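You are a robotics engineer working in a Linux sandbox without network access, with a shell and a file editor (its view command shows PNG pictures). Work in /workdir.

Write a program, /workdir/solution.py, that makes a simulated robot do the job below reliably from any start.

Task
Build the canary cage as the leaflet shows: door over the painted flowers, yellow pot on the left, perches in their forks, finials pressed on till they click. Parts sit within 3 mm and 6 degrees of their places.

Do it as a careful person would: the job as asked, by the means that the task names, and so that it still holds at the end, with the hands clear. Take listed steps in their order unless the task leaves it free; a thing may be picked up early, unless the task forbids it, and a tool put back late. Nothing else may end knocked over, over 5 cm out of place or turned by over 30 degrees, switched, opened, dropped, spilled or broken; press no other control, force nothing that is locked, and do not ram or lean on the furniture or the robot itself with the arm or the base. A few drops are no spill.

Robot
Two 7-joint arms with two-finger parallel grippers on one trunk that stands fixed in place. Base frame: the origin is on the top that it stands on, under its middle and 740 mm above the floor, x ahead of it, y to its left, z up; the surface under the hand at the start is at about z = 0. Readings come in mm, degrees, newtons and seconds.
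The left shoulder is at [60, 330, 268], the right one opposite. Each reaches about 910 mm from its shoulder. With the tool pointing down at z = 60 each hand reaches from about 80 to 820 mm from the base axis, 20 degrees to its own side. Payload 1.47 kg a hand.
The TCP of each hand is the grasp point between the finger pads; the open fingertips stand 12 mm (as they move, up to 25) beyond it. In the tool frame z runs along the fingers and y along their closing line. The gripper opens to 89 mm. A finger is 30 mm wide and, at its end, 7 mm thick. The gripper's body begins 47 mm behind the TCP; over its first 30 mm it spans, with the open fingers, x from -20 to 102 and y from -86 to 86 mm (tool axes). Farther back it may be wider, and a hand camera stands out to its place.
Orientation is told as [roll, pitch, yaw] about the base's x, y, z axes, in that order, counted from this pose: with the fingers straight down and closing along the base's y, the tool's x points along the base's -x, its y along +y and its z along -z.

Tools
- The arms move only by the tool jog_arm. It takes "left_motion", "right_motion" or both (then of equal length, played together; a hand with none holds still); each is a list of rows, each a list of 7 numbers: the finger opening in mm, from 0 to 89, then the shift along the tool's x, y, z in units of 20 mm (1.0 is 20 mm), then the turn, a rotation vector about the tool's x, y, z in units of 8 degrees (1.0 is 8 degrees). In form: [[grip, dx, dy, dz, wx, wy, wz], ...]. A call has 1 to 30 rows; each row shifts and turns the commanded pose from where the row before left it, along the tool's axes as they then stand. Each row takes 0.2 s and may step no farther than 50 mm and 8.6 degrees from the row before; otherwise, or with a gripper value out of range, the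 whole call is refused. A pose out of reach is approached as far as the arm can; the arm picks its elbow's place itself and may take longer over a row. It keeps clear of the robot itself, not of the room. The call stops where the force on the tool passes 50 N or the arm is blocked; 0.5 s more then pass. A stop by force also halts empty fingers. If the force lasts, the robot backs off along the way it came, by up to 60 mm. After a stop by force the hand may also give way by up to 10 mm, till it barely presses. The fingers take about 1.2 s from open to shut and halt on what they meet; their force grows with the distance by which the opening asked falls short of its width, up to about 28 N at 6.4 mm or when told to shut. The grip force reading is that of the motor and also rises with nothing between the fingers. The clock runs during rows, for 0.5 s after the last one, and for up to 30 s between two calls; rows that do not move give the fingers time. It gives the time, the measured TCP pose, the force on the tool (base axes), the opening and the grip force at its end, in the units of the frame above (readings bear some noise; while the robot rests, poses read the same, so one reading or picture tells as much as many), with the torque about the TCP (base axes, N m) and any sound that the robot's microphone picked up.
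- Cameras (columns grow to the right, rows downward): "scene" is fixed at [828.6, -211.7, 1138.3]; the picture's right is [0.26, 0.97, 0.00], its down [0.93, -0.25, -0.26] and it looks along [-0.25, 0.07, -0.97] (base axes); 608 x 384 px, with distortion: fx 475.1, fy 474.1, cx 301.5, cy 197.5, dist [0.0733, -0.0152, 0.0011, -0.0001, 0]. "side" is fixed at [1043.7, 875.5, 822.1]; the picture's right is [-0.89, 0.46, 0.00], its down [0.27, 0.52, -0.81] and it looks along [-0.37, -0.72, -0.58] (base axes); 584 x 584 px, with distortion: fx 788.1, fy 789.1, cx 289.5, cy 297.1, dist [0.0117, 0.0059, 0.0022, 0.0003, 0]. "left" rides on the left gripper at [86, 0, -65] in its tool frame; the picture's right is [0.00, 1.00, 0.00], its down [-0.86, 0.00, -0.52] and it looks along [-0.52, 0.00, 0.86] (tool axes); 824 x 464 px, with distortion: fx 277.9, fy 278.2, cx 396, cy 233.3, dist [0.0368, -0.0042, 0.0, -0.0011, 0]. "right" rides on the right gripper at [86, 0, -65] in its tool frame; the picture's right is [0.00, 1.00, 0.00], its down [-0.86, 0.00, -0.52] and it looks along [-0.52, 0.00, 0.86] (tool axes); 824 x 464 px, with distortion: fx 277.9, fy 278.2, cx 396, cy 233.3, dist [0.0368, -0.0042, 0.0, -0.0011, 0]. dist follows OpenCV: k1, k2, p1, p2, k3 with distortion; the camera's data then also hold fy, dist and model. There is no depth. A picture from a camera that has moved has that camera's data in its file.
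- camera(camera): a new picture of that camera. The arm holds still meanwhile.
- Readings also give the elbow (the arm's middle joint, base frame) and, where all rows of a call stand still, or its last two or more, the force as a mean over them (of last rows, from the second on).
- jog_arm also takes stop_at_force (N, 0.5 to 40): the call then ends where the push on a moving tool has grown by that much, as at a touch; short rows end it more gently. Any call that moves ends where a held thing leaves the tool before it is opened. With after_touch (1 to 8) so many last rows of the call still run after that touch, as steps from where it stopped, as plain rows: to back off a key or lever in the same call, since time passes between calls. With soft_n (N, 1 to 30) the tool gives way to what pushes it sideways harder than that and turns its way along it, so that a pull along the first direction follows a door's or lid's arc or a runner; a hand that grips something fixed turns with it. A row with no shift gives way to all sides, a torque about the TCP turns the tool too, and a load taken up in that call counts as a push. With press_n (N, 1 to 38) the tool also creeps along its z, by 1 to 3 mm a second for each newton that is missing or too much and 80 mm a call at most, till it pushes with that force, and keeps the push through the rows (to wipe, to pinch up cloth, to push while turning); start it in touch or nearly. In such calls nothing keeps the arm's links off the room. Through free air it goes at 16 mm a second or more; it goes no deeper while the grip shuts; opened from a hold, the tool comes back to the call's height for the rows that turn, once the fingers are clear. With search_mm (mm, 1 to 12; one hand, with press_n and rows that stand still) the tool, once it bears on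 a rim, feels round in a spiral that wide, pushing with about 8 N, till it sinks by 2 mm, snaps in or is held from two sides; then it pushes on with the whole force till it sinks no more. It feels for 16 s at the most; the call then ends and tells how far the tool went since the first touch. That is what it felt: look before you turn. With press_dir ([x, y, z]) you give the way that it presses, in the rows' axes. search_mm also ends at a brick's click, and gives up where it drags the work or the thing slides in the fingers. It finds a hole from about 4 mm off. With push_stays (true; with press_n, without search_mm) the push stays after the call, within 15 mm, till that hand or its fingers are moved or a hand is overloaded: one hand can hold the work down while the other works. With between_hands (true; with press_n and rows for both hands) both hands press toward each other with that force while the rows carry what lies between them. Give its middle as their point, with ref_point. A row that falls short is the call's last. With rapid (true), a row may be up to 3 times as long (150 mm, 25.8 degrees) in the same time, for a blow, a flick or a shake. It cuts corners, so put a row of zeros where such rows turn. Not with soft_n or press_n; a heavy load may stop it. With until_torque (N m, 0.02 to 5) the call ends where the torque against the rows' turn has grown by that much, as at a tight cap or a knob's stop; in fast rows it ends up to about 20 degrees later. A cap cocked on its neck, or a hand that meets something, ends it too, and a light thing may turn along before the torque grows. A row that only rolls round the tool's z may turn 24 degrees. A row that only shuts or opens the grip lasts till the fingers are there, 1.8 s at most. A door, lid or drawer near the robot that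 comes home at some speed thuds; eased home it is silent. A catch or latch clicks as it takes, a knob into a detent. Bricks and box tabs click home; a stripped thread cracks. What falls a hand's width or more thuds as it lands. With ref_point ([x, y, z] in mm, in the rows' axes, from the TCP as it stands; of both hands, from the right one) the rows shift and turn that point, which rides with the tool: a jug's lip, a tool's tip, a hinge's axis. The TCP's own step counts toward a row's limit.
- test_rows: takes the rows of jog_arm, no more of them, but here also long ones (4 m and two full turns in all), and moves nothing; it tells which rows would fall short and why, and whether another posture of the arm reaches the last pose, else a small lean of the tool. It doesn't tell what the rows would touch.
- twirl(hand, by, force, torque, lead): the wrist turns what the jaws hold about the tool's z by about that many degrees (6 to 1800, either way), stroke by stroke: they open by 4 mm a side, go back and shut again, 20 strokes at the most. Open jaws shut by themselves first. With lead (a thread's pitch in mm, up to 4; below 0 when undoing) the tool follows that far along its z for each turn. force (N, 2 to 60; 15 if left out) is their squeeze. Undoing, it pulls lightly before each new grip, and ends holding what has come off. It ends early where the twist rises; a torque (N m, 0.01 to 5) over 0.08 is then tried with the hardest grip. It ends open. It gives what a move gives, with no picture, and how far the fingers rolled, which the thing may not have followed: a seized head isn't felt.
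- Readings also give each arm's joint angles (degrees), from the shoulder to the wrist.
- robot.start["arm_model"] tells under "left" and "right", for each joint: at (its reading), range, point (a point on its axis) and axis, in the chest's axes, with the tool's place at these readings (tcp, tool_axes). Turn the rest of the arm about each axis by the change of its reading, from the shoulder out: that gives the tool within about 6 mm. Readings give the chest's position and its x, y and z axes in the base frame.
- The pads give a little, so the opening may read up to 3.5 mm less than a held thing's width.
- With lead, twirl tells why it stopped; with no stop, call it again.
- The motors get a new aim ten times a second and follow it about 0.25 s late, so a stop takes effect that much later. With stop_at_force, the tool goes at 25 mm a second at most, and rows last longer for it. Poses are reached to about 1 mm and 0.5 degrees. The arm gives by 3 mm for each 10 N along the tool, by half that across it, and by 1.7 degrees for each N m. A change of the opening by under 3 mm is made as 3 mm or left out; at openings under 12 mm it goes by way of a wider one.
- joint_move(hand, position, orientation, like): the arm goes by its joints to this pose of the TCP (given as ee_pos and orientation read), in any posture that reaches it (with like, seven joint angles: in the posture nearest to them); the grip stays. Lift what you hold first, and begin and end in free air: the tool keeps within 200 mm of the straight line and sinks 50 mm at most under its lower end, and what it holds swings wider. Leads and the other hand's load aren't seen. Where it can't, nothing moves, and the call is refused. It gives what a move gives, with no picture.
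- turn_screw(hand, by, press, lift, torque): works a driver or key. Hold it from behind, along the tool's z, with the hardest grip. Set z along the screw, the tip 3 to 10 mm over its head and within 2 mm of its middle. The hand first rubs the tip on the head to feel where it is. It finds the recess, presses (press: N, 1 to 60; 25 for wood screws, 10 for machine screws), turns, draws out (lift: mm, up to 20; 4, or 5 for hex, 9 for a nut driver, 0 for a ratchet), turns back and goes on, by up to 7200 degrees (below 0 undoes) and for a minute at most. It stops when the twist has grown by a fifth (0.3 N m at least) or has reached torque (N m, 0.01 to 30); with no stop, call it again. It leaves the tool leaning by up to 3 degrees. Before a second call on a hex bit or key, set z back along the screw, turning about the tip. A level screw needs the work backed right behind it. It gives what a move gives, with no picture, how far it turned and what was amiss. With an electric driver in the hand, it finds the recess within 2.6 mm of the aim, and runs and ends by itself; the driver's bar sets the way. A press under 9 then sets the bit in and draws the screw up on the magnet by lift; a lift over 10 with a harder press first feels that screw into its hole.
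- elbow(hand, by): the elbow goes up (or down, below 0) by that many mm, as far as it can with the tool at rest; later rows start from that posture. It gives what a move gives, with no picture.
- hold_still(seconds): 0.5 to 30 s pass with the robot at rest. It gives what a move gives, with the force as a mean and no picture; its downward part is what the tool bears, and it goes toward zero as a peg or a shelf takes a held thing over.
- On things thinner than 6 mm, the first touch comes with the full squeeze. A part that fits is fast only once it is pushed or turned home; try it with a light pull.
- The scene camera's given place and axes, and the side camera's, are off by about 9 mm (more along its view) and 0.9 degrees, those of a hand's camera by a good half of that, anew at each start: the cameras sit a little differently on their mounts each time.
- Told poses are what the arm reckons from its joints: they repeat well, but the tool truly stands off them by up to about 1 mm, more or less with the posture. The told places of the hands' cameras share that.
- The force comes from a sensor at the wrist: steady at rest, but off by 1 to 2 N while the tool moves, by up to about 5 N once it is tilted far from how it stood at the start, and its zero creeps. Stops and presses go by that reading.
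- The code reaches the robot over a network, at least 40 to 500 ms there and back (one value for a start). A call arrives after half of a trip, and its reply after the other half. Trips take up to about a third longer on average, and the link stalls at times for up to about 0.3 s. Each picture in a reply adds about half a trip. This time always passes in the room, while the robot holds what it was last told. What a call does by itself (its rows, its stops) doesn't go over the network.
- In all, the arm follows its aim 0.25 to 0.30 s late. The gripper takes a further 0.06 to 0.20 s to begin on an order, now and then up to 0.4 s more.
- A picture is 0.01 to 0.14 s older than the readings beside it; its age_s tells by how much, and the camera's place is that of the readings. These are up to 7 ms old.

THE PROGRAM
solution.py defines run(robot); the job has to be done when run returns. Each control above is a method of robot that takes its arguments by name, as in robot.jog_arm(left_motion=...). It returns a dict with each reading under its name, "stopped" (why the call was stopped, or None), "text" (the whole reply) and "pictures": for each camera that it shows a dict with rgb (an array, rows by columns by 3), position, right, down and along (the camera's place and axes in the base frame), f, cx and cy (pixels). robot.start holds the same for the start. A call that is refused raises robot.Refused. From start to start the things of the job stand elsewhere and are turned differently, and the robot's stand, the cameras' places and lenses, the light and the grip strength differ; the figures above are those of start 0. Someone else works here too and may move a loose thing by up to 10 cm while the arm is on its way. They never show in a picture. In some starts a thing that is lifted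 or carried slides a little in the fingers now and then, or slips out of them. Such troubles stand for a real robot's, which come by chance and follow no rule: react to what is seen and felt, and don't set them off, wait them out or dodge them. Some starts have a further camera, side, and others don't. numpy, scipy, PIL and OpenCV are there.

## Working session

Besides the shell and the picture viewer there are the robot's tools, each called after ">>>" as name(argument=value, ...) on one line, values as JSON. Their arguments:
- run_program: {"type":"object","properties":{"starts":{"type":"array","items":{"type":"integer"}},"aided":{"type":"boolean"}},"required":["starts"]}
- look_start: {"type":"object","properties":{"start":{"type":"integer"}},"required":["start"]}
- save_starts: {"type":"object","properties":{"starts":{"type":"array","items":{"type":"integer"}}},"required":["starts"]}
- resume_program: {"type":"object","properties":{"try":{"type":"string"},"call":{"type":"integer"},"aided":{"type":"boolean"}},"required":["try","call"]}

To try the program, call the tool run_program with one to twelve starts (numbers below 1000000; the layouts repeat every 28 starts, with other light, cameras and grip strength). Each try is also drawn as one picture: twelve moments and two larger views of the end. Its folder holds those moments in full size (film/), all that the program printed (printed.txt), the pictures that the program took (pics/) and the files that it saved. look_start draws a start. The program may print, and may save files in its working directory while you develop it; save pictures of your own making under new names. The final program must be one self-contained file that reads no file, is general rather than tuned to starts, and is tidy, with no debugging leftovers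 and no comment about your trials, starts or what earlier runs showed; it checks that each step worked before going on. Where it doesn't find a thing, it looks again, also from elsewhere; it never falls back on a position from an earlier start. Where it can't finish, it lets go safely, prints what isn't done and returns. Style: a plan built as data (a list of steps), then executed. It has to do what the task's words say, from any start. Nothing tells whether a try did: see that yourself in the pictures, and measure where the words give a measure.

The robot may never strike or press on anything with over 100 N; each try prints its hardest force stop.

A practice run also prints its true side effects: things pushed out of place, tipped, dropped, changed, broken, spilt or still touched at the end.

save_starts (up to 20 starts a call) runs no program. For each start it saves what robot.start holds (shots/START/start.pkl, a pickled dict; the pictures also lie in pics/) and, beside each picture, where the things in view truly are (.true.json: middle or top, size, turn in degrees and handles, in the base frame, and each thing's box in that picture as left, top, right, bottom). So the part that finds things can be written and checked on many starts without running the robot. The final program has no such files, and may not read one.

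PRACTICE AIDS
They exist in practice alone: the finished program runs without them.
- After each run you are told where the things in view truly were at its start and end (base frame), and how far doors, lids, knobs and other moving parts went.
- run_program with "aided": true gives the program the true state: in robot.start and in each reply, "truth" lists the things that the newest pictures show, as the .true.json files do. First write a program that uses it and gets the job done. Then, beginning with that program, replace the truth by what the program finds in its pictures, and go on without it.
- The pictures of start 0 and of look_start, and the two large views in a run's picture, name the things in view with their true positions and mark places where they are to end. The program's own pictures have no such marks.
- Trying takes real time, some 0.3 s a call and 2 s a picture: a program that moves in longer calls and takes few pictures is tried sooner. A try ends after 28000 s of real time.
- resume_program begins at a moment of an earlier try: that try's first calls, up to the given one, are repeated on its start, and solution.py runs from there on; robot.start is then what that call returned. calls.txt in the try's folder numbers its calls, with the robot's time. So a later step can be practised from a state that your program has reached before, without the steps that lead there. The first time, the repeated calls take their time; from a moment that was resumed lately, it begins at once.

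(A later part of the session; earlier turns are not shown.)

```bash
cd /workdir && cat src/a_models.py
```

```text
"""Builds the canary cage with two arms.

The parts are found by matching their known shapes and colours to camera pictures.  The job is
a list of steps (see make_plan); each step is planned against what was seen, measured again just
before the fingers close and just before the part goes in, and checked afterwards.
Lengths are in mm, angles in degrees, and a pose is a 4 x 4 matrix in the robot's base frame.
"""
import itertools
from dataclasses import dataclass, field
from functools import cached_property, reduce

import cv2
import numpy as np
from scipy.optimize import least_squares
from scipy.spatial.transform import Rotation


class Trouble(Exception):
    """Something did not go as meant; the text says what."""


class NoWay(Trouble):
    """An arm can't get to a pose; it has not moved."""


class Lost(Trouble):
    """A thing is nowhere to be seen."""


class Slipped(Trouble):
    """The part has left the fingers."""


# ------------------------------------------------------------------------------------ geometry

X, Y, Z = 0, 1, 2
inv = np.linalg.inv


def shift(x=0.0, y=0.0, z=0.0):
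    """Translation; arrays of numbers give an array of poses."""
    offset = np.stack(np.broadcast_arrays(x, y, z), -1)
    pose = np.broadcast_to(np.eye(4), offset.shape[:-1] + (4, 4)).copy()
    pose[..., :3, 3] = offset
    return pose


def turn(axis, degrees):
    """Rotation about a coordinate axis; an array of angles gives an array of poses."""
    angle = np.radians(degrees)
    pose = np.broadcast_to(np.eye(4), np.shape(angle) + (4, 4)).copy()
    i, j = (axis + 1) % 3, (axis + 2) % 3
    pose[..., i, i] = pose[..., j, j] = np.cos(angle)
    pose[..., j, i] = np.sin(angle)
    pose[..., i, j] = -np.sin(angle)
    return pose


def flat(x, y, z=0.0, yaw=0.0):
    return shift(x, y, z) @ turn(Z, yaw)


def levelled(pose):
    """The pose on the table that is nearest to this one."""
    return flat(*pose[:2, 3], 0, np.degrees(np.arctan2(pose[Y, X], pose[X, X])))


def nudge(six):
    """The pose of a translation and a rotation vector."""
    pose = shift(*six[:3])
    pose[:3, :3] = Rotation.from_rotvec(six[3:6], degrees=True).as_matrix()
    return pose


def as_six(pose):
    return np.r_[pose[:3, 3], Rotation.from_matrix(pose[:3, :3]).as_rotvec(degrees=True)]


def apply(pose, points):
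    return points @ np.swapaxes(pose[..., :3, :3], -1, -2) + pose[..., None, :3, 3]


def norm(vectors):
    return np.linalg.norm(vectors, axis=-1)


def unit(vectors):
    return vectors / np.maximum(norm(vectors), 1e-9)[..., None]


def angle_between(a, b):
    return np.degrees(np.arccos(np.clip(np.sum(unit(a) * unit(b), -1), -1, 1)))


def grid(*values):
    return np.array(list(itertools.product(*values)), float)


@dataclass
class Solid:
    """A box, or a cylinder along its z."""
    pose: np.ndarray
    half: np.ndarray
    round: bool = False

    def moved(self, pose):
        return Solid(pose @ self.pose, self.half, self.round)


def box(length, width, low, high, x=0.0, y=0.0):
    return Solid(shift(x, y, (low + high) / 2), np.array([length, width, high - low]) / 2)


def cylinder(radius, low, high, x=0.0, y=0.0):
    return Solid(shift(x, y, (low + high) / 2), np.array([radius, radius, (high - low) / 2]), True)


def slices(profile, step):
    """Cylinders that make up a surface turned about z."""
    radii, heights = np.array(profile).T
    cuts = np.linspace(heights[0], heights[-1], 2 + int(np.ptp(heights) / step))
    return [cylinder(np.interp((a + b) / 2, heights, radii), a - 0.4, b + 0.4)
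            for a, b in zip(cuts, cuts[1:])]


def distance_to(solids, points):
    """Signed distance from each point to the nearest solid."""
    points = np.asarray(points, np.float32)
    nearest = np.full(points.shape[:-1], 1e4, np.float32)
    for solid in solids:
        pose = solid.pose.astype(np.float32)
        x, y, z = np.moveaxis(np.abs((points - pose[:3, 3]) @ pose[:3, :3]), -1, 0)
        a, b, c = solid.half.astype(np.float32)
        x, y = (np.hypot(x, y) - a, x - 1e4) if solid.round else (x - a, y - b)
        z = z - c
        outside = np.sqrt(np.maximum(x, 0) ** 2 + np.maximum(y, 0) ** 2 + np.maximum(z, 0) ** 2)
        nearest = np.minimum(nearest, outside + np.minimum(np.maximum(np.maximum(x, y), z), 0))
    return nearest


def hidden_by(solids, points, eye, grow=-0.55):
    """Which of the points a solid hides from the eye."""
    hidden = np.zeros(len(points), bool)
    for solid in solids:
        start = (points - solid.pose[:3, 3]) @ solid.pose[:3, :3]
        way = (eye - points) @ solid.pose[:3, :3] + 1e-9
        half = solid.half + grow
        a, b = (-half - start) / way, (half - start) / way
        enter, leave = np.minimum(a, b).max(1), np.maximum(a, b).min(1)
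        if solid.round:
            size = np.sum(way[:, :2] ** 2, 1)
            middle = -np.sum(start[:, :2] * way[:, :2], 1) / size
            spread = middle ** 2 - (np.sum(start[:, :2] ** 2, 1) - half[0] ** 2) / size
            spread = np.sqrt(np.maximum(spread, 0))
            enter, leave = np.maximum(enter, middle - spread), np.minimum(leave, middle + spread)
        hidden |= np.maximum(enter, 0) < np.minimum(leave, 1)
    return hidden


# ------------------------------------------------------------------------------------- gripper

DOWN = np.diag([-1.0, 1.0, -1.0, 1.0])      # the tool at roll, pitch and yaw 0
EYE = shift(86, 0, -65) @ turn(Y, -31.15) @ turn(Z, 90)      # a hand's camera in the tool frame


def fingertip(opening):
    """How far the fingertips stand beyond the TCP."""
    return np.sqrt(55 ** 2 - (opening / 2 - 9) ** 2) - 30.04


def gripper_spheres(opening):
    """Rows of x, y, z and radius that cover the hand; the radii include a safety margin."""
    tip, y = fingertip(opening), opening / 2
    knuckle = 42 + 0.42 * opening, -46 - 0.2 * opening
    side = [(x, y + 3.5, tip - 3.5, 4.4) for x in (-12.5, -4, 4, 12.5)]
    side += [(x, y + 7, tip - z, 8.5) for x in (-9.5, 0, 9.5) for z in (15, 26, 37)]
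    side += [(x, y + 9, tip - 52, 12) for x in (-7, 7)]
    side += [(0, (y + 9 + knuckle[0]) / 2, (tip - 50 + knuckle[1]) / 2, 14), (0, *knuckle, 17)]
    side += [(x, 40, -60, 18) for x in (-9, 25)] + [(8, 24, z, 35) for z in (-77, -110, -145)]
    middle = [(85, 0, -77, 29), (55, 0, -105, 18), (-42, 0, -97, 29), (-42, 0, -124, 29),
              (0, 0, -180, 52), (0, 0, -225, 55), (0, 0, -270, 55)]
    return np.vstack([side, np.array(side) * (1, -1, 1, 1), middle])


def finger_solids(opening):
    """What the hand's own camera sees of the fingers."""
    tip, solids = fingertip(opening), []
    for sign in (-1, 1):
        solids += [box(34, 9, tip - 45, tip + 1, y=sign * (opening / 2 + 3.5)),
                   box(34, 16, tip - 60, tip - 8, y=sign * (opening / 2 + 7)),
                   box(34, 46, tip - 90, tip - 48, y=sign * (opening / 2 + 23))]
    return solids


@dataclass
class Grasp:
    tool: np.ndarray        # the tool's pose in the part's frame
    width: float            # of the part between the pads
    opening: float          # of the fingers on their way in and out
    cost: float = 0.0
    steady: bool = True     # good enough to fit the part into the cage with


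def pinch(at, width, gap, cost=0.0, steady=True):
    """The grasp that has its fingertips at the pose `at`."""
    return Grasp(at @ shift(z=-fingertip(width)), width, width + 2 * gap, cost, steady)


def from_above(x, y, z, yaw, tilt=0.0):
    """Fingers down, the camera toward `yaw`; a tilt above 0 swings the camera upward."""
    return flat(x, y, z, yaw + 180) @ DOWN @ turn(Y, tilt)


# --------------------------------------------------------------------------------- part models

SOCKETS = ((-105, -70), (105, -70), (105, 70), (-105, 70))
MAT_TOP, TRAY_FLOOR, BASE_TOP, POST_TOP, ROOF_TOP = 14.0, 27.5, 34.0, 175.0, 182.0
HALF_TURN = turn(Z, np.array([0, 180]))
ANY_TURN = turn(Z, np.arange(0, 360, 15))


def line(a, b, spacing=8.0):
    """Points along an edge, each followed by the edge's direction."""
    a, b = np.array(a, float), np.array(b, float)
    count = max(3, int(norm(b - a) / spacing))
    along = (np.arange(count)[:, None] + 1) / (count + 1)
    return np.c_[a + (b - a) * along, np.tile(unit(b - a), (count, 1))]


def loop(corners, spacing=8.0):
    return np.vstack([line(a, b, spacing) for a, b in zip(corners, np.roll(corners, -1, 0))])


def corners(length, width, z, x=0.0, y=0.0):
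    return np.array([(x + a * length / 2, y + b * width / 2, z)
                     for a, b in ((-1, -1), (1, -1), (1, 1), (-1, 1))])


def rectangle(length, width, z, x=0.0, y=0.0, spacing=8.0):
    return loop(corners(length, width, z, x, y), spacing)


def uprights(length, width, low, high, x=0.0, y=0.0, spacing=8.0):
    return np.vstack([line(p, p + (0, 0, high - low), spacing)
                      for p in corners(length, width, low, x, y)])


def circle(radius, z, x=0.0, y=0.0, count=24):
    a = np.arange(count) * 2 * np.pi / count
    return np.c_[x + radius * np.cos(a), y + radius * np.sin(a), z + 0 * a,
                 -np.sin(a), np.cos(a), 0 * a]


def marks(colour, weight, *groups):
    """Points that show a colour, or (with a weight below 0) that lie just beside it."""
    return colour, weight, np.vstack([points[:, :3] for points in groups])


@dataclass
class Model:
    """Shape and looks of one kind of thing.  Its origin is the middle of its underside."""
    colours: tuple
    solids: list
    edges: list                                         # sharp edges, as from line()
    marks: list = field(default_factory=list)           # for finding it from afar
    profile: tuple = ()                                 # (r, z) points of a surface turned about z
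    opaque: list = None                                 # where that differs from the solids
    rests: list = field(default_factory=lambda: [np.eye(4)])    # ways to lie on a level top
    leanings: list = field(default_factory=list)        # ways to lean on the edge of a mat
    grounds: tuple = (0.0, MAT_TOP)                     # heights of the tops it may lie on
    symmetry: np.ndarray = field(default_factory=lambda: np.eye(4)[None])
    grasps: list = field(default_factory=list)
    round: bool = False
    tint: float = 0.8                                   # how much its colour counts at its edges
    lift: float = 30.0                                  # rise that frees it from where it is kept
    play: tuple = (2, 0.5, 2, 0.7, 2, 0.7)              # how it may shift and turn in the fingers

    @cached_property
    def spheres(self):
        """Rows of x, y, z and radius that stand for the thing while it is carried."""
        rows = []
        for solid in self.solids:
            radius = solid.half.min()
            reach = solid.half - radius
            centres = grid(*[np.linspace(-r, r, 1 + int(np.ceil(r / 11))) for r in reach])
            grown = radius * (1.1 if solid.round else 1.3)
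            rows.append(np.c_[apply(solid.pose, centres), np.full(len(centres), grown)])
        return np.vstack(rows)

    @cached_property
    def middle(self):
        return (self.spheres[:, :3].min(0) + self.spheres[:, :3].max(0)) / 2

    @cached_property
    def size(self):
        return 2 * (norm(self.spheres[:, :3] - self.middle) + self.spheres[:, 3]).max()


def base_model():
    return Model(
        ('green',), [box(250, 180, 0, 34)],
        [rectangle(250, 180, 34), rectangle(172, 102, 34), rectangle(250, 180, 0, spacing=20)]
        + [rectangle(21, 21, 34, x, y, spacing=4) for x, y in SOCKETS],
        [marks('green', 1, rectangle(230, 160, 34, spacing=20), rectangle(190, 120, 34, spacing=20)),
         marks('green', -0.7, rectangle(280, 210, 25, spacing=25)),
         marks('red', -0.7, grid((-60, 0, 60), (-35, 0, 35), [34]))],
        grounds=(0.0,), symmetry=HALF_TURN, lift=0.0,
        grasps=[pinch(from_above(x, y, 27, yaw + side), 39, 8)
                for x, y, yaw in ((0, 70.5, 0), (0, -70.5, 0), (105.5, 0, 90), (-105.5, 0, 90))
                for side in (0, 180)])


def tray_model():
    walls = [box(170, 1.5, 0, 18, y=s * 49.25) for s in (-1, 1)]
    walls += [box(1.5, 100, 0, 18, x=s * 84.25) for s in (-1, 1)]
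    floor = np.vstack([grid(np.linspace(-72, 72, 9), (-36, -28, 28, 36), [6]),
                       grid((-55, -20, 0, 20, 55), (-8, 8), [6])])
    beside = rectangle(196, 126, 10, spacing=16)
    return Model(
        ('sand', 'grey'),
        walls + [box(170, 100, 0, 3.5)] + [cylinder(21.5, 3.5, 12.3, x) for x in (-55, 55)],
        [rectangle(170, 100, 18), rectangle(167, 97, 3.5)]
        + [circle(r, 12.3, x) for x in (-55, 55) for r in (19, 21.5)],
        [marks('sand', 1, floor), marks('sand', -0.8, beside),
         marks('mat', 0.2, beside), marks('mat', -0.5, floor)],
        symmetry=HALF_TURN, lift=40.0, play=(2, 0.7, 2, 3, 2, 0.7),
        grasps=[pinch(from_above(x, -48.7, 5.5, yaw), 3, 6.5, abs(x) / 20)
                for yaw in (0, 180) for x in (0, -20, 20)])


def roof_model():
    return Model(
        ('green', 'red'),
        [box(244, 174, 0, 7), box(180, 130, 7, 20), box(150, 108, 20, 35), box(110, 70, 35, 49),
         cylinder(13, 49, 74), box(28, 5, 74, 101)],
        [rectangle(244, 174, 7), rectangle(180, 130, 7, spacing=10)]
        + [circle(4, 7, x, y, 10) for x, y in SOCKETS],
        [marks('red', 0.5, grid(np.linspace(-75, 75, 6), (-50, -25, 25, 50), [20])),
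         marks('green', 0.5, rectangle(220, 156, 7, spacing=22)),
         marks('green', -0.4, rectangle(270, 200, 7, spacing=25))],
        opaque=[box(244, 174, 0, 7), box(150, 106, 7, 20), box(110, 72, 20, 35),
                box(80, 44, 35, 49), cylinder(13, 49, 74)],
        symmetry=HALF_TURN, lift=50.0, play=(2, 0.7, 2, 2, 3, 2),
        grasps=[pinch(from_above(0, 0, 57 + abs(tilt) / 6, yaw, tilt), 26, 9, abs(yaw) / 40)
                for yaw in (0, -25, 25) for tilt in (0, -15, 15)])


def post_model():
    """The grooves are in the +x and +y faces."""
    grooves = [loop([(5.4, -3.7, 165), (10, -3.7, 165), (10, 3.7, 165), (5.4, 3.7, 165)]),
               loop([(-3.7, 5.4, 165), (-3.7, 10, 165), (3.7, 10, 165), (3.7, 5.4, 165)])]
    return Model(
        ('wood',), [box(20, 20, 0, 165), cylinder(3, 165, 184)],
        [rectangle(20, 20, 165, spacing=2.5), rectangle(20, 20, 2, spacing=2.5),
         uprights(20, 20, 2, 165)] + [np.delete(g, slice(3, 6), 0) for g in grooves],
        [marks('wood', 1, grid([0], [0], np.linspace(8, 158, 16))),
         marks('wood', -0.7, grid((-19, 19), (-19, 19), np.linspace(8, 158, 6)),
               grid([0], [0], (-10, -18)))],
        profile=((3, 166), (3, 180)),
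        rests=[np.eye(4)] + [shift(z=10) @ turn(Y, 90) @ turn(Z, a) for a in range(0, 360, 90)],
        tint=0.3, lift=36.0, play=(1.5, 0.4, 1.5, 0.5, 1, 0.7),
        grasps=[pinch(from_above(0, 0, 152, yaw, tilt) @ shift(z=depth), 20, 7,
                      (tilt / 30) ** 2 + (10 - depth) / 10, tilt <= 30)
                for yaw, tilt, depth in grid(range(0, 360, 90), range(-45, 46, 15), (10, -4))
                if depth > 0 or abs(tilt) == 45])


def panel_model(length, forks):
    """The forks stand out of the +y face."""
    end = length / 2
    frame = [box(12, 6, 0, 140, x=s * (end - 6)) for s in (-1, 1)]
    frame += [box(length, 6, z, z + 12) for z in (0, 62, 128)]
    holders = [box(21, 14, 63, 81, x, 10) for x in (-44, 44) if forks]
    edges = []
    for y in (-3, 3):
        edges += [line((12 - end, y, z), (end - 12, y, z)) for z in (0, 128, 140)]
        edges += [line((x, y, 3), (x, y, 137)) for x in (-end, end)]
    edges += [line((x, -3.5, z), (x, 3.5, z), 1.2) for x in (-end, end) for z in (2, 138)]
    edges += [line((x + side, 4, z), (x + side, 17, z), 2)
              for x, side, z in grid((-44, 44), (-10.5, 10.5), (63, 81)) if forks]
    grasps = []
    for yaw, x, depth, tilt in grid((0, 180), (0, 28, 48, 68), (19, 32), range(-40, 41, 10)):
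        at = turn(Z, yaw) @ from_above(x, 0, 134, 0, tilt) @ shift(z=depth - 6)
        grasp = pinch(at, 6, 7, (tilt / 25) ** 2 + (x / 70) ** 2 + (depth - 19) / 60)
        eye = turn(Z, yaw) @ grasp.tool @ EYE
        foot = apply(inv(eye), np.array([[end, 0, 0]]))[0]
        on_pads = x < end - 26 and depth + abs(tilt) / 2.5 < 45
        if on_pads and eye[X, 3] > end + 8 and -0.75 < foot[Y] / foot[Z] < 0.1:
            grasps.append(grasp)
    return Model(
        ('wood',), [box(length, 6, 0, 140)] + holders, edges,
        [marks('wood', 1, grid(np.linspace(6 - end, end - 6, 9), [0], (68, 134)),
               grid((6 - end, end - 6), [0], (40, 100)))],
        opaque=frame + holders, symmetry=np.eye(4)[None] if forks else HALF_TURN,
        tint=0.3, play=(1.5, 0.4, 1, 0.5, 0.5, 0.5), grasps=grasps)


def perch_model():
    """Its z runs along the stick, from the middle."""
    rolls = turn(Z, np.arange(0, 360, 10))
    return Model(
        ('bark',), [cylinder(6, -65, 65)], [circle(6, z, count=16) for z in (-65, 65)],
        [marks('bark', 1, grid([0], [0], np.linspace(-60, 60, 14))),
         marks('bark', -0.7, grid([0], (-12, 12), np.linspace(-60, 60, 7)),
               grid([0], [0], (-78, -72, 72, 78)))],
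        profile=((6, -65), (6, 65)),
        rests=[shift(z=6) @ turn(Y, -90)], round=True, tint=0.5, play=(1.5, 0.4, 1, 0.5, 1, 0.5),
        symmetry=np.vstack([rolls, turn(X, 180) @ rolls]),
        grasps=[pinch(turn(Y, 90) @ from_above(0, 0, 0, 0, tilt) @ shift(z=depth), 12, 4,
                      (tilt / 20) ** 2 + (8 - depth) / 5)
                for tilt in (0, -12, 12, -24, 24) for depth in (7, 4)])


def lathe_grasps(width, gap, heights, slants):
    """Grasps across a round part: the fingertips' edge crosses its axis at one of the heights."""
    grasps = []
    for tilt, height, aside in grid(slants, heights, (-9, -4, 0, 4, 9)):
        cost = (height - heights[0]) / 10 + (aside / 14) ** 2 + min(abs(tilt), 60) / 80
        if abs(tilt) <= 60 and (tilt or not aside):
            at = from_above(0, 0, height, 0, tilt) @ shift(x=aside)
            grasps.append(pinch(at, width, gap, cost, abs(tilt) <= 45))
    for tilt, depth in grid((-120, -105, -90, -75, 75, 90, 105, 120), (0.22 * width, 0.3 * width)):
        at = from_above(0, 0, heights[1], 0, tilt) @ shift(z=depth)
        grasps.append(pinch(at, width, gap, 1.2 - depth / width, False))
    return grasps


def pot_model(colour):
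    return Model(
        (colour,), [cylinder(18, 0, 30)], [circle(17, 0), circle(18, 30, count=40), circle(14.5, 30, count=40)],
        [marks(colour, 1, circle(16, 29, count=12), circle(13, 23, count=8), circle(13, 12, count=8)),
         marks(colour, -0.6, circle(28, 15, count=12), grid([0], [0], (-14, 44)))],
        profile=((17.3, 1), (18, 30)), opaque=slices(((17, 0), (18, 30)), 8),
        rests=[np.eye(4), shift(z=18) @ turn(Y, -90), shift(z=30) @ turn(Y, 180)],
        leanings=[shift(z=10) @ turn(Y, -35)],
        round=True, tint=0.2, symmetry=ANY_TURN, lift=40.0, play=(1.2, 0.5, 1.2, 0.7, 1.2, 0.7),
        grasps=lathe_grasps(36, 7, (12, 16, 20), (0, -15, 15, -30, 30, -45, 45, -60, 60)))


def finial_model():
    profile = (8.7, 0), (8.4, 14), (6, 18.3), (7.3, 21.5), (0.6, 29)
    lengthwise = [pinch(shift(z=14.5) @ turn(X, 90) @ from_above(0, 0, -5, yaw), 29, 5, 2.5, False)
                  for yaw in (0, 180)]
    return Model(
        ('white',), [cylinder(9, 0, 17), cylinder(6, 17, 28)], [circle(4, 0, count=12)],
        [marks('white', 1, grid((-4, 4), (-4, 4), (3, 8, 13)), grid([0], [0], (19, 23))),
         marks('white', -0.8, circle(15, 8, count=10), circle(12, 24, count=6),
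               grid([0], [0], (-8, 36)))],
        profile=profile, opaque=slices(profile, 1.5),
        rests=[np.eye(4), shift(z=9) @ turn(Y, -90)], round=True, symmetry=ANY_TURN, lift=40.0,
        play=(0.8, 0.4, 0.8, 1, 0.8, 0.7),
        grasps=lathe_grasps(18, 5, (3, 6, 9), (0, -15, 15, -30, 30, -45, 45, -60, 60)) + lengthwise)


def fingers_model():
    """The outlines of the wide open fingertips, in the tool frame."""
    edges = [line((13.1, s * 47, 12), (13.1, s * 52, 12), 0.5) for s in (-1, 1)]
    edges += [line((-6, s * 44.95, 11), (11, s * 44.95, 11), 1.5) for s in (-1, 1)]
    return Model(('black',), [], edges)


FINGERS = fingers_model()
POST, PERCH, FINIAL = post_model(), perch_model(), finial_model()
LONG_PANEL, END_PANEL = panel_model(197, True), panel_model(127, False)

# The kit board: a mat with racks that keep the wooden parts.
RACKED = (
    [(f'post {i + 1}', POST, flat(25 - 55 * i, 118, MAT_TOP, 90)) for i in range(4)]
    + [('back panel', LONG_PANEL, flat(-50, -40, MAT_TOP, -90)),
       ('end panel 1', END_PANEL, flat(-148, -5, MAT_TOP, 90)),
       ('end panel 2', END_PANEL, flat(-100, -5, MAT_TOP, 90)),
       ('door panel', LONG_PANEL, flat(5, -40, MAT_TOP, 90))]
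    + [(f'perch {i + 1}', PERCH, flat(55 + 43 * i, -70, 28, 90) @ turn(Y, -90)) for i in range(2)])


def board_model():
    racks = [(201, 36, 34, -57.5, 118), (23, 138, 28, -148, -5), (23, 138, 28, -100, -5),
             (23, 208, 28, -50, -40), (23, 208, 28, 5, -40)]
    cradles = [box(21, 8, MAT_TOP, 28, x, -70 + y) for x in (55, 98) for y in (-45, 45)]
    bare = np.vstack([grid((120, 140, 160), np.linspace(-140, 140, 8), [MAT_TOP]),
                      grid((-160, -120, -80), (-140, -100), [MAT_TOP])])
    return Model(
        ('mat', 'wood'),
        [box(340, 300, 0, MAT_TOP)] + [box(a, b, MAT_TOP, z, x, y) for a, b, z, x, y in racks]
        + cradles,
        [rectangle(340, 300, MAT_TOP)] + [rectangle(*rack, spacing=12) for rack in racks],
        [marks('mat', 0.6, bare), marks('mat', -0.6, rectangle(366, 326, 7, spacing=30)),
         marks('wood', 0.4, *[rectangle(a - 8, b - 8, z, x, y, 40) for a, b, z, x, y in racks])],
        tint=0.5, grounds=(0.0,))


def mat_model():
    """The mat on which roof, tray and finials are laid out."""
    top = grid(np.linspace(-160, 160, 12), np.linspace(-130, 130, 10), [12])
    return Model(
        ('mat',), [box(340, 280, 0, MAT_TOP)], [rectangle(340, 280, MAT_TOP)],
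        [marks('mat', 2.5, top), marks('table', -0.6, top, rectangle(325, 265, 12, spacing=12)),
         marks('mat', -1, rectangle(366, 306, 7, spacing=20))],
        grounds=(0.0,), symmetry=HALF_TURN)


def leaflet_model():
    slope = shift(z=3.5) @ turn(X, 60)
    columns, rows = np.array([-153, -51, 51, 153]), np.array([45, 132, 218])
    margins = np.vstack([grid(np.r_[columns - 46, 204], range(12, 290, 30), [0]),
                         grid(columns, (6, 96, 185, 292), [0])])
    return Model(
        ('paper',), [box(430, 299, -10, 2, y=148.5).moved(slope), box(424, 195, 0, 4, y=97)],
        [loop(apply(slope, corners(424, 297, 0, y=148.5)), 12)],
        [marks('paper', 0.6, apply(slope, margins)),
         marks('paper', -0.3, apply(slope, grid(columns, rows, [0]))),
         marks('paper', -0.6, apply(slope, rectangle(456, 329, 0, y=148.5, spacing=30)[:, :3])),
         marks('red', 0.4, apply(slope, grid((128, 140, 166, 178), (30, 45, 60), [0])))],
        opaque=[box(444, 317, -3, 12, y=148.5).moved(slope)], grounds=(0.0,))


class Part:
    """One thing in the room.  It rides on its holder: another part, an arm or nothing."""

    def __init__(self, name, model):
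        self.name, self.model = name, model
        self.holder = self.local = None

    @property
    def known(self):
        return self.local is not None

    @property
    def pose(self):
        return self.local if self.holder is None else self.holder.pose @ self.local

    @pose.setter
    def pose(self, pose):
        self.local = pose if self.holder is None else inv(self.holder.pose) @ pose

    def put(self, pose, holder=None):
        self.holder = holder
        self.pose = pose

    @property
    def middle(self):
        return apply(self.pose, self.model.middle[None])[0]

    def solids(self, opaque=False):
        pose = self.pose
        return [s.moved(pose) for s in (opaque and self.model.opaque or self.model.solids)]
```

```bash
cd /workdir && cat src/f_work.py
```

```text
# ------------------------------------------------------------------------------------ building

TOUCH = 6.0             # N, at which a guarded move ends
PRESS = 38.0            # N, for the finials
IN_RACK = (1.5, 1.5, 0.5, 1, 0.5, 1)
SEEN = 0.42             # least support for a fit of something whose place is about known


class Builder(Room):
    """Takes the parts and fits them into the cage."""

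    def measure_cage(self, views):
        """Measures the base again, together with the posts and the roof where they are on it."""
        riders = [part for part in self.parts.values()
                  if part.holder is self.base and (part.model is POST or part.name == 'roof')]
        found = fit(views, self.base.model, levelled(self.base.pose), self.screens(self.base, *riders),
                    (3, 3, 0.7, 0.2, 0.2, 1), riders=[(part.model, part.local) for part in riders])
        if found.count > 40 and found.support > SEEN:
            self.base.pose = found.pose
        return found

    def measure_load(self, arm, view):
        """Measures how the part sits in the fingers: as they took it, unless it has clearly slid."""
        part, before, pads = arm.load, arm.pose @ arm.gripped, arm.pose @ shift(z=16)
        pads = pads @ turn(Y, np.degrees(np.arctan2(-pads[Z, X], -pads[Z, Z])))
        best = None
        for slide in ((1, 1, 1, 1, 1, 1), (2, 1, 6, 1, 5, 1), (8, 1, 10, 2, 25, 2)):
            if best is None or slide[X] == 2 or best.support < SEEN:
                found = fit([view], part.model, before, self.screens(part),
                            np.multiply(part.model.play, slide), pads)
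                needed = best and max(best.support + 0.04 + 3 / (best.count + 1), SEEN + 0.1)
                if best is None or (found.support > needed and found.count > 0.8 * best.count):
                    best, slid = found, best is not None
        if best.support > SEEN and best.count > 20:
            part.pose = nearest_twin(part.model, best.pose, before)
            arm.gripped = part.local if slid else arm.gripped

    def look_again(self, arm, part, hold):
        """Measures a part that the open hand is near; gives the tool's pose for gripping it."""
        loose = (3, 3, 0.7, 0.5, 0.5, 200 / part.model.size)
        spread, frame = (loose, None) if part.holder is None else (IN_RACK, part.pose)
        found = fit([arm.look()], part.model, part.pose, self.screens(part), spread, frame)
        if found.support < SEEN:
            raise Trouble(f'the {part.name} is not where it was')
        part.pose = nearest_twin(part.model, found.pose, part.pose)
        return part.pose @ hold

    def take(self, part, leg):
        """Grips a part and lifts it, looking at it again from above and with the fingers round it."""
        arm, grasp = leg.arm, leg.grasp
        hold = inv(part.pose) @ leg.source @ grasp.tool
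        arm.grip(min(grasp.opening, arm.opening))
        self.move(arm, part.pose @ hold @ shift(z=-BACK_OFF))
        arm.grip(grasp.opening)
        tool = self.look_again(arm, part, hold)
        arm.glide(tool @ shift(z=-BACK_OFF))
        try:
            if arm.glide(tool @ shift(z=-9), 5, TOUCH) or arm.glide(tool, 2, TOUCH):
                if norm((tool - arm.pose)[:3, 3]) > 3:
                    raise Trouble(f'the fingers met something on the way to the {part.name}')
                arm.glide(arm.pose @ shift(z=-2))
            off = inv(arm.pose) @ self.look_again(arm, part, hold)
            if norm(off[:3, 3]) > 5:
                raise Trouble(f'the {part.name} has moved')
            arm.grip(grasp.width - 8)
            if abs(arm.width - grasp.width) > min(3, grasp.width / 2):
                raise Trouble(f'the fingers did not get hold of the {part.name}')
        except Trouble:
            arm.grip(grasp.opening)
            arm.glide(tool @ shift(z=-BACK_OFF))
            raise
        leg.source = arm.pose @ shift(off[X, 3], 0, off[Z, 3]) @ inv(grasp.tool)
        part.put(leg.source, arm)
        arm.load, arm.held, arm.gripped = part, arm.width, part.local
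        arm.glide(shift(z=part.model.lift) @ arm.aim, 8)

    def aim(self, arm, seat):
        """Brings the part over its seat, by pictures that show both."""
        part = arm.load
        aside = np.dot(seat.aside, unit(arm.pose[:3, :2].T * (1, 1, 0)))
        if seat.aside[Y] and aside @ (arm.shoulder - part.middle) < 0:
            aside = -aside

        def over():
            return shift(z=seat.hover) @ nearest_twin(part.model, seat.pose, part.pose)

        for _ in range(3):
            if displacement(part.model, shift(*aside) @ over(), part.pose) > 1:
                arm.glide(shift(*aside) @ over() @ inv(part.local))
            view = arm.look()
            self.measure_load(arm, view)
            if seat.final:
                cage = self.measure_cage([view])
                if cage.count > 40 and cage.support < SEEN:
                    raise Trouble('the cage is not where it was')
            if displacement(part.model, shift(*aside) @ over(), part.pose) < 4:
                break
        arm.glide(over() @ inv(part.local))

    def lower(self, arm, seat):
        """Lowers the part onto its seat; tells whether it went in."""
        part = arm.load
        goal = nearest_twin(part.model, seat.pose, part.pose)
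        home = goal @ inv(part.local)
        arm.glide(shift(z=seat.depth + 5) @ home)
        if seat.depth > 20:
            touched = arm.glide(shift(z=seat.depth - 14) @ home, 1.5, TOUCH)
            if touched or arm.glide(shift(z=6) @ home, 4, 2 * TOUCH):
                return False
        arm.glide(shift(z=seat.short - 2) @ home, 1.5, TOUCH)
        if seat.depth < 100:
            self.measure_load(arm, arm.look())
        points = part.model.spheres[:, :3]
        off = apply(nearest_twin(part.model, part.pose, goal), points) - apply(goal, points)
        return not seat.final or (off[:, Z].max() < min(seat.short + 3.5, seat.depth - 2.5)
                                  and norm(off[:, :2]).max() < 5)

    def press(self, seat):
        """Presses a finial home with the shut fingertips, till it clicks."""
        finial = min(self.fitted('finial'), key=lambda part: norm((part.pose - seat.pose)[:3, 3]))
        for arm, tool in plan_pushes(self.arms, seat.pose, self.obstacles(finial))[:4]:
            arm.grip(0)
            try:
                self.move(arm, shift(z=20) @ tool)
            except NoWay:
                continue
            arm.glide(shift(z=-5) @ tool, 2, TOUCH)
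            # Under load the arm gives outward as well as upward, so it has to push a little inward.
            way = unit(0.35 * unit((arm.shoulder - tool[:3, 3]) * (1, 1, 0)) - (0, 0, 1))
            heard = arm.clicks
            arm.follow([arm.aim] * 12, press_n=PRESS, press_dir=(way @ tool[:3, :3]).tolist())
            arm.glide(shift(z=30) @ tool, 8)
            if arm.clicks > heard:
                return
        raise Trouble('a finial does not click')

    def put(self, part, leg):
        """Carries the part to its seat, fits it there and lets go."""
        arm, seat = leg.arm, leg.seat
        self.move(arm, shift(z=seat.hover) @ leg.goal @ inv(part.local))
        for _ in range(4):
            self.aim(arm, seat)
            if self.lower(arm, seat):
                break
            arm.glide(shift(z=seat.hover + (seat.pose - part.pose)[Z, 3]) @ arm.aim, 8)
        else:
            raise Trouble(f'the {part.name} does not go in')
        part.put(nearest_twin(part.model, seat.pose, part.pose))
        arm.load = None
        arm.grip(leg.grasp.opening)
        arm.glide(arm.aim @ shift(z=-BACK_OFF), 12)

    def sits_right(self, part, seat, views):
        """Whether the pictures show a part at its place in the cage; if so, it rides on the base."""
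        self.measure_cage(views)
        goal = nearest_twin(part.model, seat.pose, part.pose)
        found = fit(views, part.model, goal, self.screens(part), (2, 2, 1.5, 2, 2, 2))
        middles = apply(np.array([goal, found.pose]), part.model.middle[None])[:, 0]
        right = (found.support > SEEN and norm(middles[0] - middles[1]) < 2.5
                 and norm(as_six(inv(goal) @ nearest_twin(part.model, found.pose, goal))[3:]) < 4)
        part.put(goal if right else part.pose, self.base if right else None)
        return right

    def verify(self, part, seat):
        """Looks at a part's place from two sides."""
        middle = apply(seat.pose, part.model.middle[None])
        reach = max(170, 1.1 * part.model.size) * np.array([1, 1.3, 1.6])
        views = list(self.tour(self.nearest_arm(middle[0]), middle, reach, 2, [part]))
        return bool(views) and self.sits_right(part, seat, views)

    def recover(self, part, leg):
        """Gets the hand free after a mishap: a part that it still holds goes back where it was."""
        arm = leg.arm
        if arm.load is not None and arm.holding:
            back = Seat(self.board, inv(self.board.pose) @ leg.source,
                        part.model.lift - 14, part.model.lift + 5, final=False)
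            try:
                arm.glide(shift(z=10) @ arm.aim)
                self.put(part, Leg(arm, leg.grasp, part.pose, back, leg.source, 0.0))
            except Slipped:
                pass
        if arm.load is not None:
            part.put(part.pose)
            arm.load = None
            arm.grip(leg.grasp.opening)
            arm.glide(arm.aim @ shift(z=-25))

    def fitted(self, kind):
        return [part for name, part in self.parts.items()
                if name.startswith(kind) and part.holder is self.base]

    def choose(self, kind, seat):
        """Of the parts of a kind that are still to be fitted, the one that is easiest to bring."""
        def effort(part):
            leg = part.known and plan_leg(self.arms, part, seat, self.board, self.obstacles(part))
            return leg.cost if leg else np.inf

        spare = [part for name, part in self.parts.items()
                 if name.startswith(kind) and part.holder is not self.base]
        return min(spare, key=effort) if len(spare) > 1 else spare[0]

    def fit_part(self, kind, seat):
        """Brings one part to its seat, setting it down on the way where it needs another grasp."""
        part, guesses, trouble = self.choose(kind, seat), [], None
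        for _ in range(8):
            leg = None
            try:
                if part.holder is None or guesses:
                    self.locate(part, guesses)
                    if displacement(part.model, seat.pose, part.pose) < 6 and self.verify(part, seat):
                        return
                guesses = [part.pose, seat.pose]
                leg = plan_leg(self.arms, part, seat, self.board, self.obstacles(part))
                if leg is None:
                    raise Lost(f'no grasp brings the {kind} to its place')
                self.take(part, leg)
                self.put(part, leg)
                if leg.seat.final and (self.sits_right(part, seat, [leg.arm.look()])
                                       or self.verify(part, seat)):
                    return
            except Lost:
                raise
            except Trouble as error:
                trouble = error
                if leg is not None:
                    self.recover(part, leg)
        raise trouble or Trouble(f'the {kind} does not sit right')


def displacement(model, pose, other):
    """How far the farthest point of a part is moved from one pose to the other."""
    points = model.spheres[:, :3]
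    return norm(apply(pose, points) - apply(nearest_twin(model, other, pose), points)).max()


# ------------------------------------------------------------------------------------- the job

def make_plan(builder):
    """The job as a list of steps: what each brings about, its action and the action's arguments."""
    def fit_step(kind, *seat):
        return f'{kind} fitted', builder.fit_part, (kind, Seat(builder.base, *seat))

    def panel_step(kind, x, y, yaw):
        return fit_step(kind, flat(x, y, BASE_TOP, yaw), 141, 168, 0, (-30, 0))

    def finial_steps(socket):
        seat = Seat(builder.base, shift(*socket, ROOF_TOP + 1.5), 10.5, 25, 5)
        return ('finial put on', builder.fit_part, ('finial', seat)), ('finial pressed home', builder.press, (seat,))

    return [
        ('arms out of the view', builder.raise_arms, ()),
        ('base and kit found', builder.find_big_things, ()),
        ('cameras calibrated', builder.calibrate_cameras, ()),
        ('front of the base found', builder.find_front, ()),
        ('loose parts found', builder.survey_mats, ()),
        fit_step('tray', shift(z=24), 10, 25, 6.5),
        fit_step('yellow pot', shift(-55, 0, TRAY_FLOOR), 9, 24),
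        fit_step('blue pot', shift(55, 0, TRAY_FLOOR), 9, 24),
        *[fit_step('post', flat(*SOCKETS[i], 10, 90 * i), 24, 38) for i in range(4)],
        panel_step('back panel', 0, 70, 180),
        panel_step('end panel', -105, 0, 90),
        panel_step('end panel', 105, 0, 90),
        panel_step('door panel', 0, -70, 0),
        *[fit_step('perch', flat(x, 0, 109, 90) @ turn(Y, -90), 8, 88) for x in (-44, 44)],
        fit_step('roof', shift(z=POST_TOP), 19, 34, 0, (0, 70)),
        *[step for socket in SOCKETS for step in finial_steps(socket)],
        ('hands clear', builder.park, builder.arms),
    ]


def run(robot):
    builder = Builder(robot)
    plan = make_plan(builder)
    for index, (_, action, arguments) in enumerate(plan):
        try:
            action(*arguments)
        except Trouble as trouble:
            print(f'Stopped: {trouble}.  Not done:', ', '.join(step[0] for step in plan[index:]))
            return
    print('The cage is built.')
```

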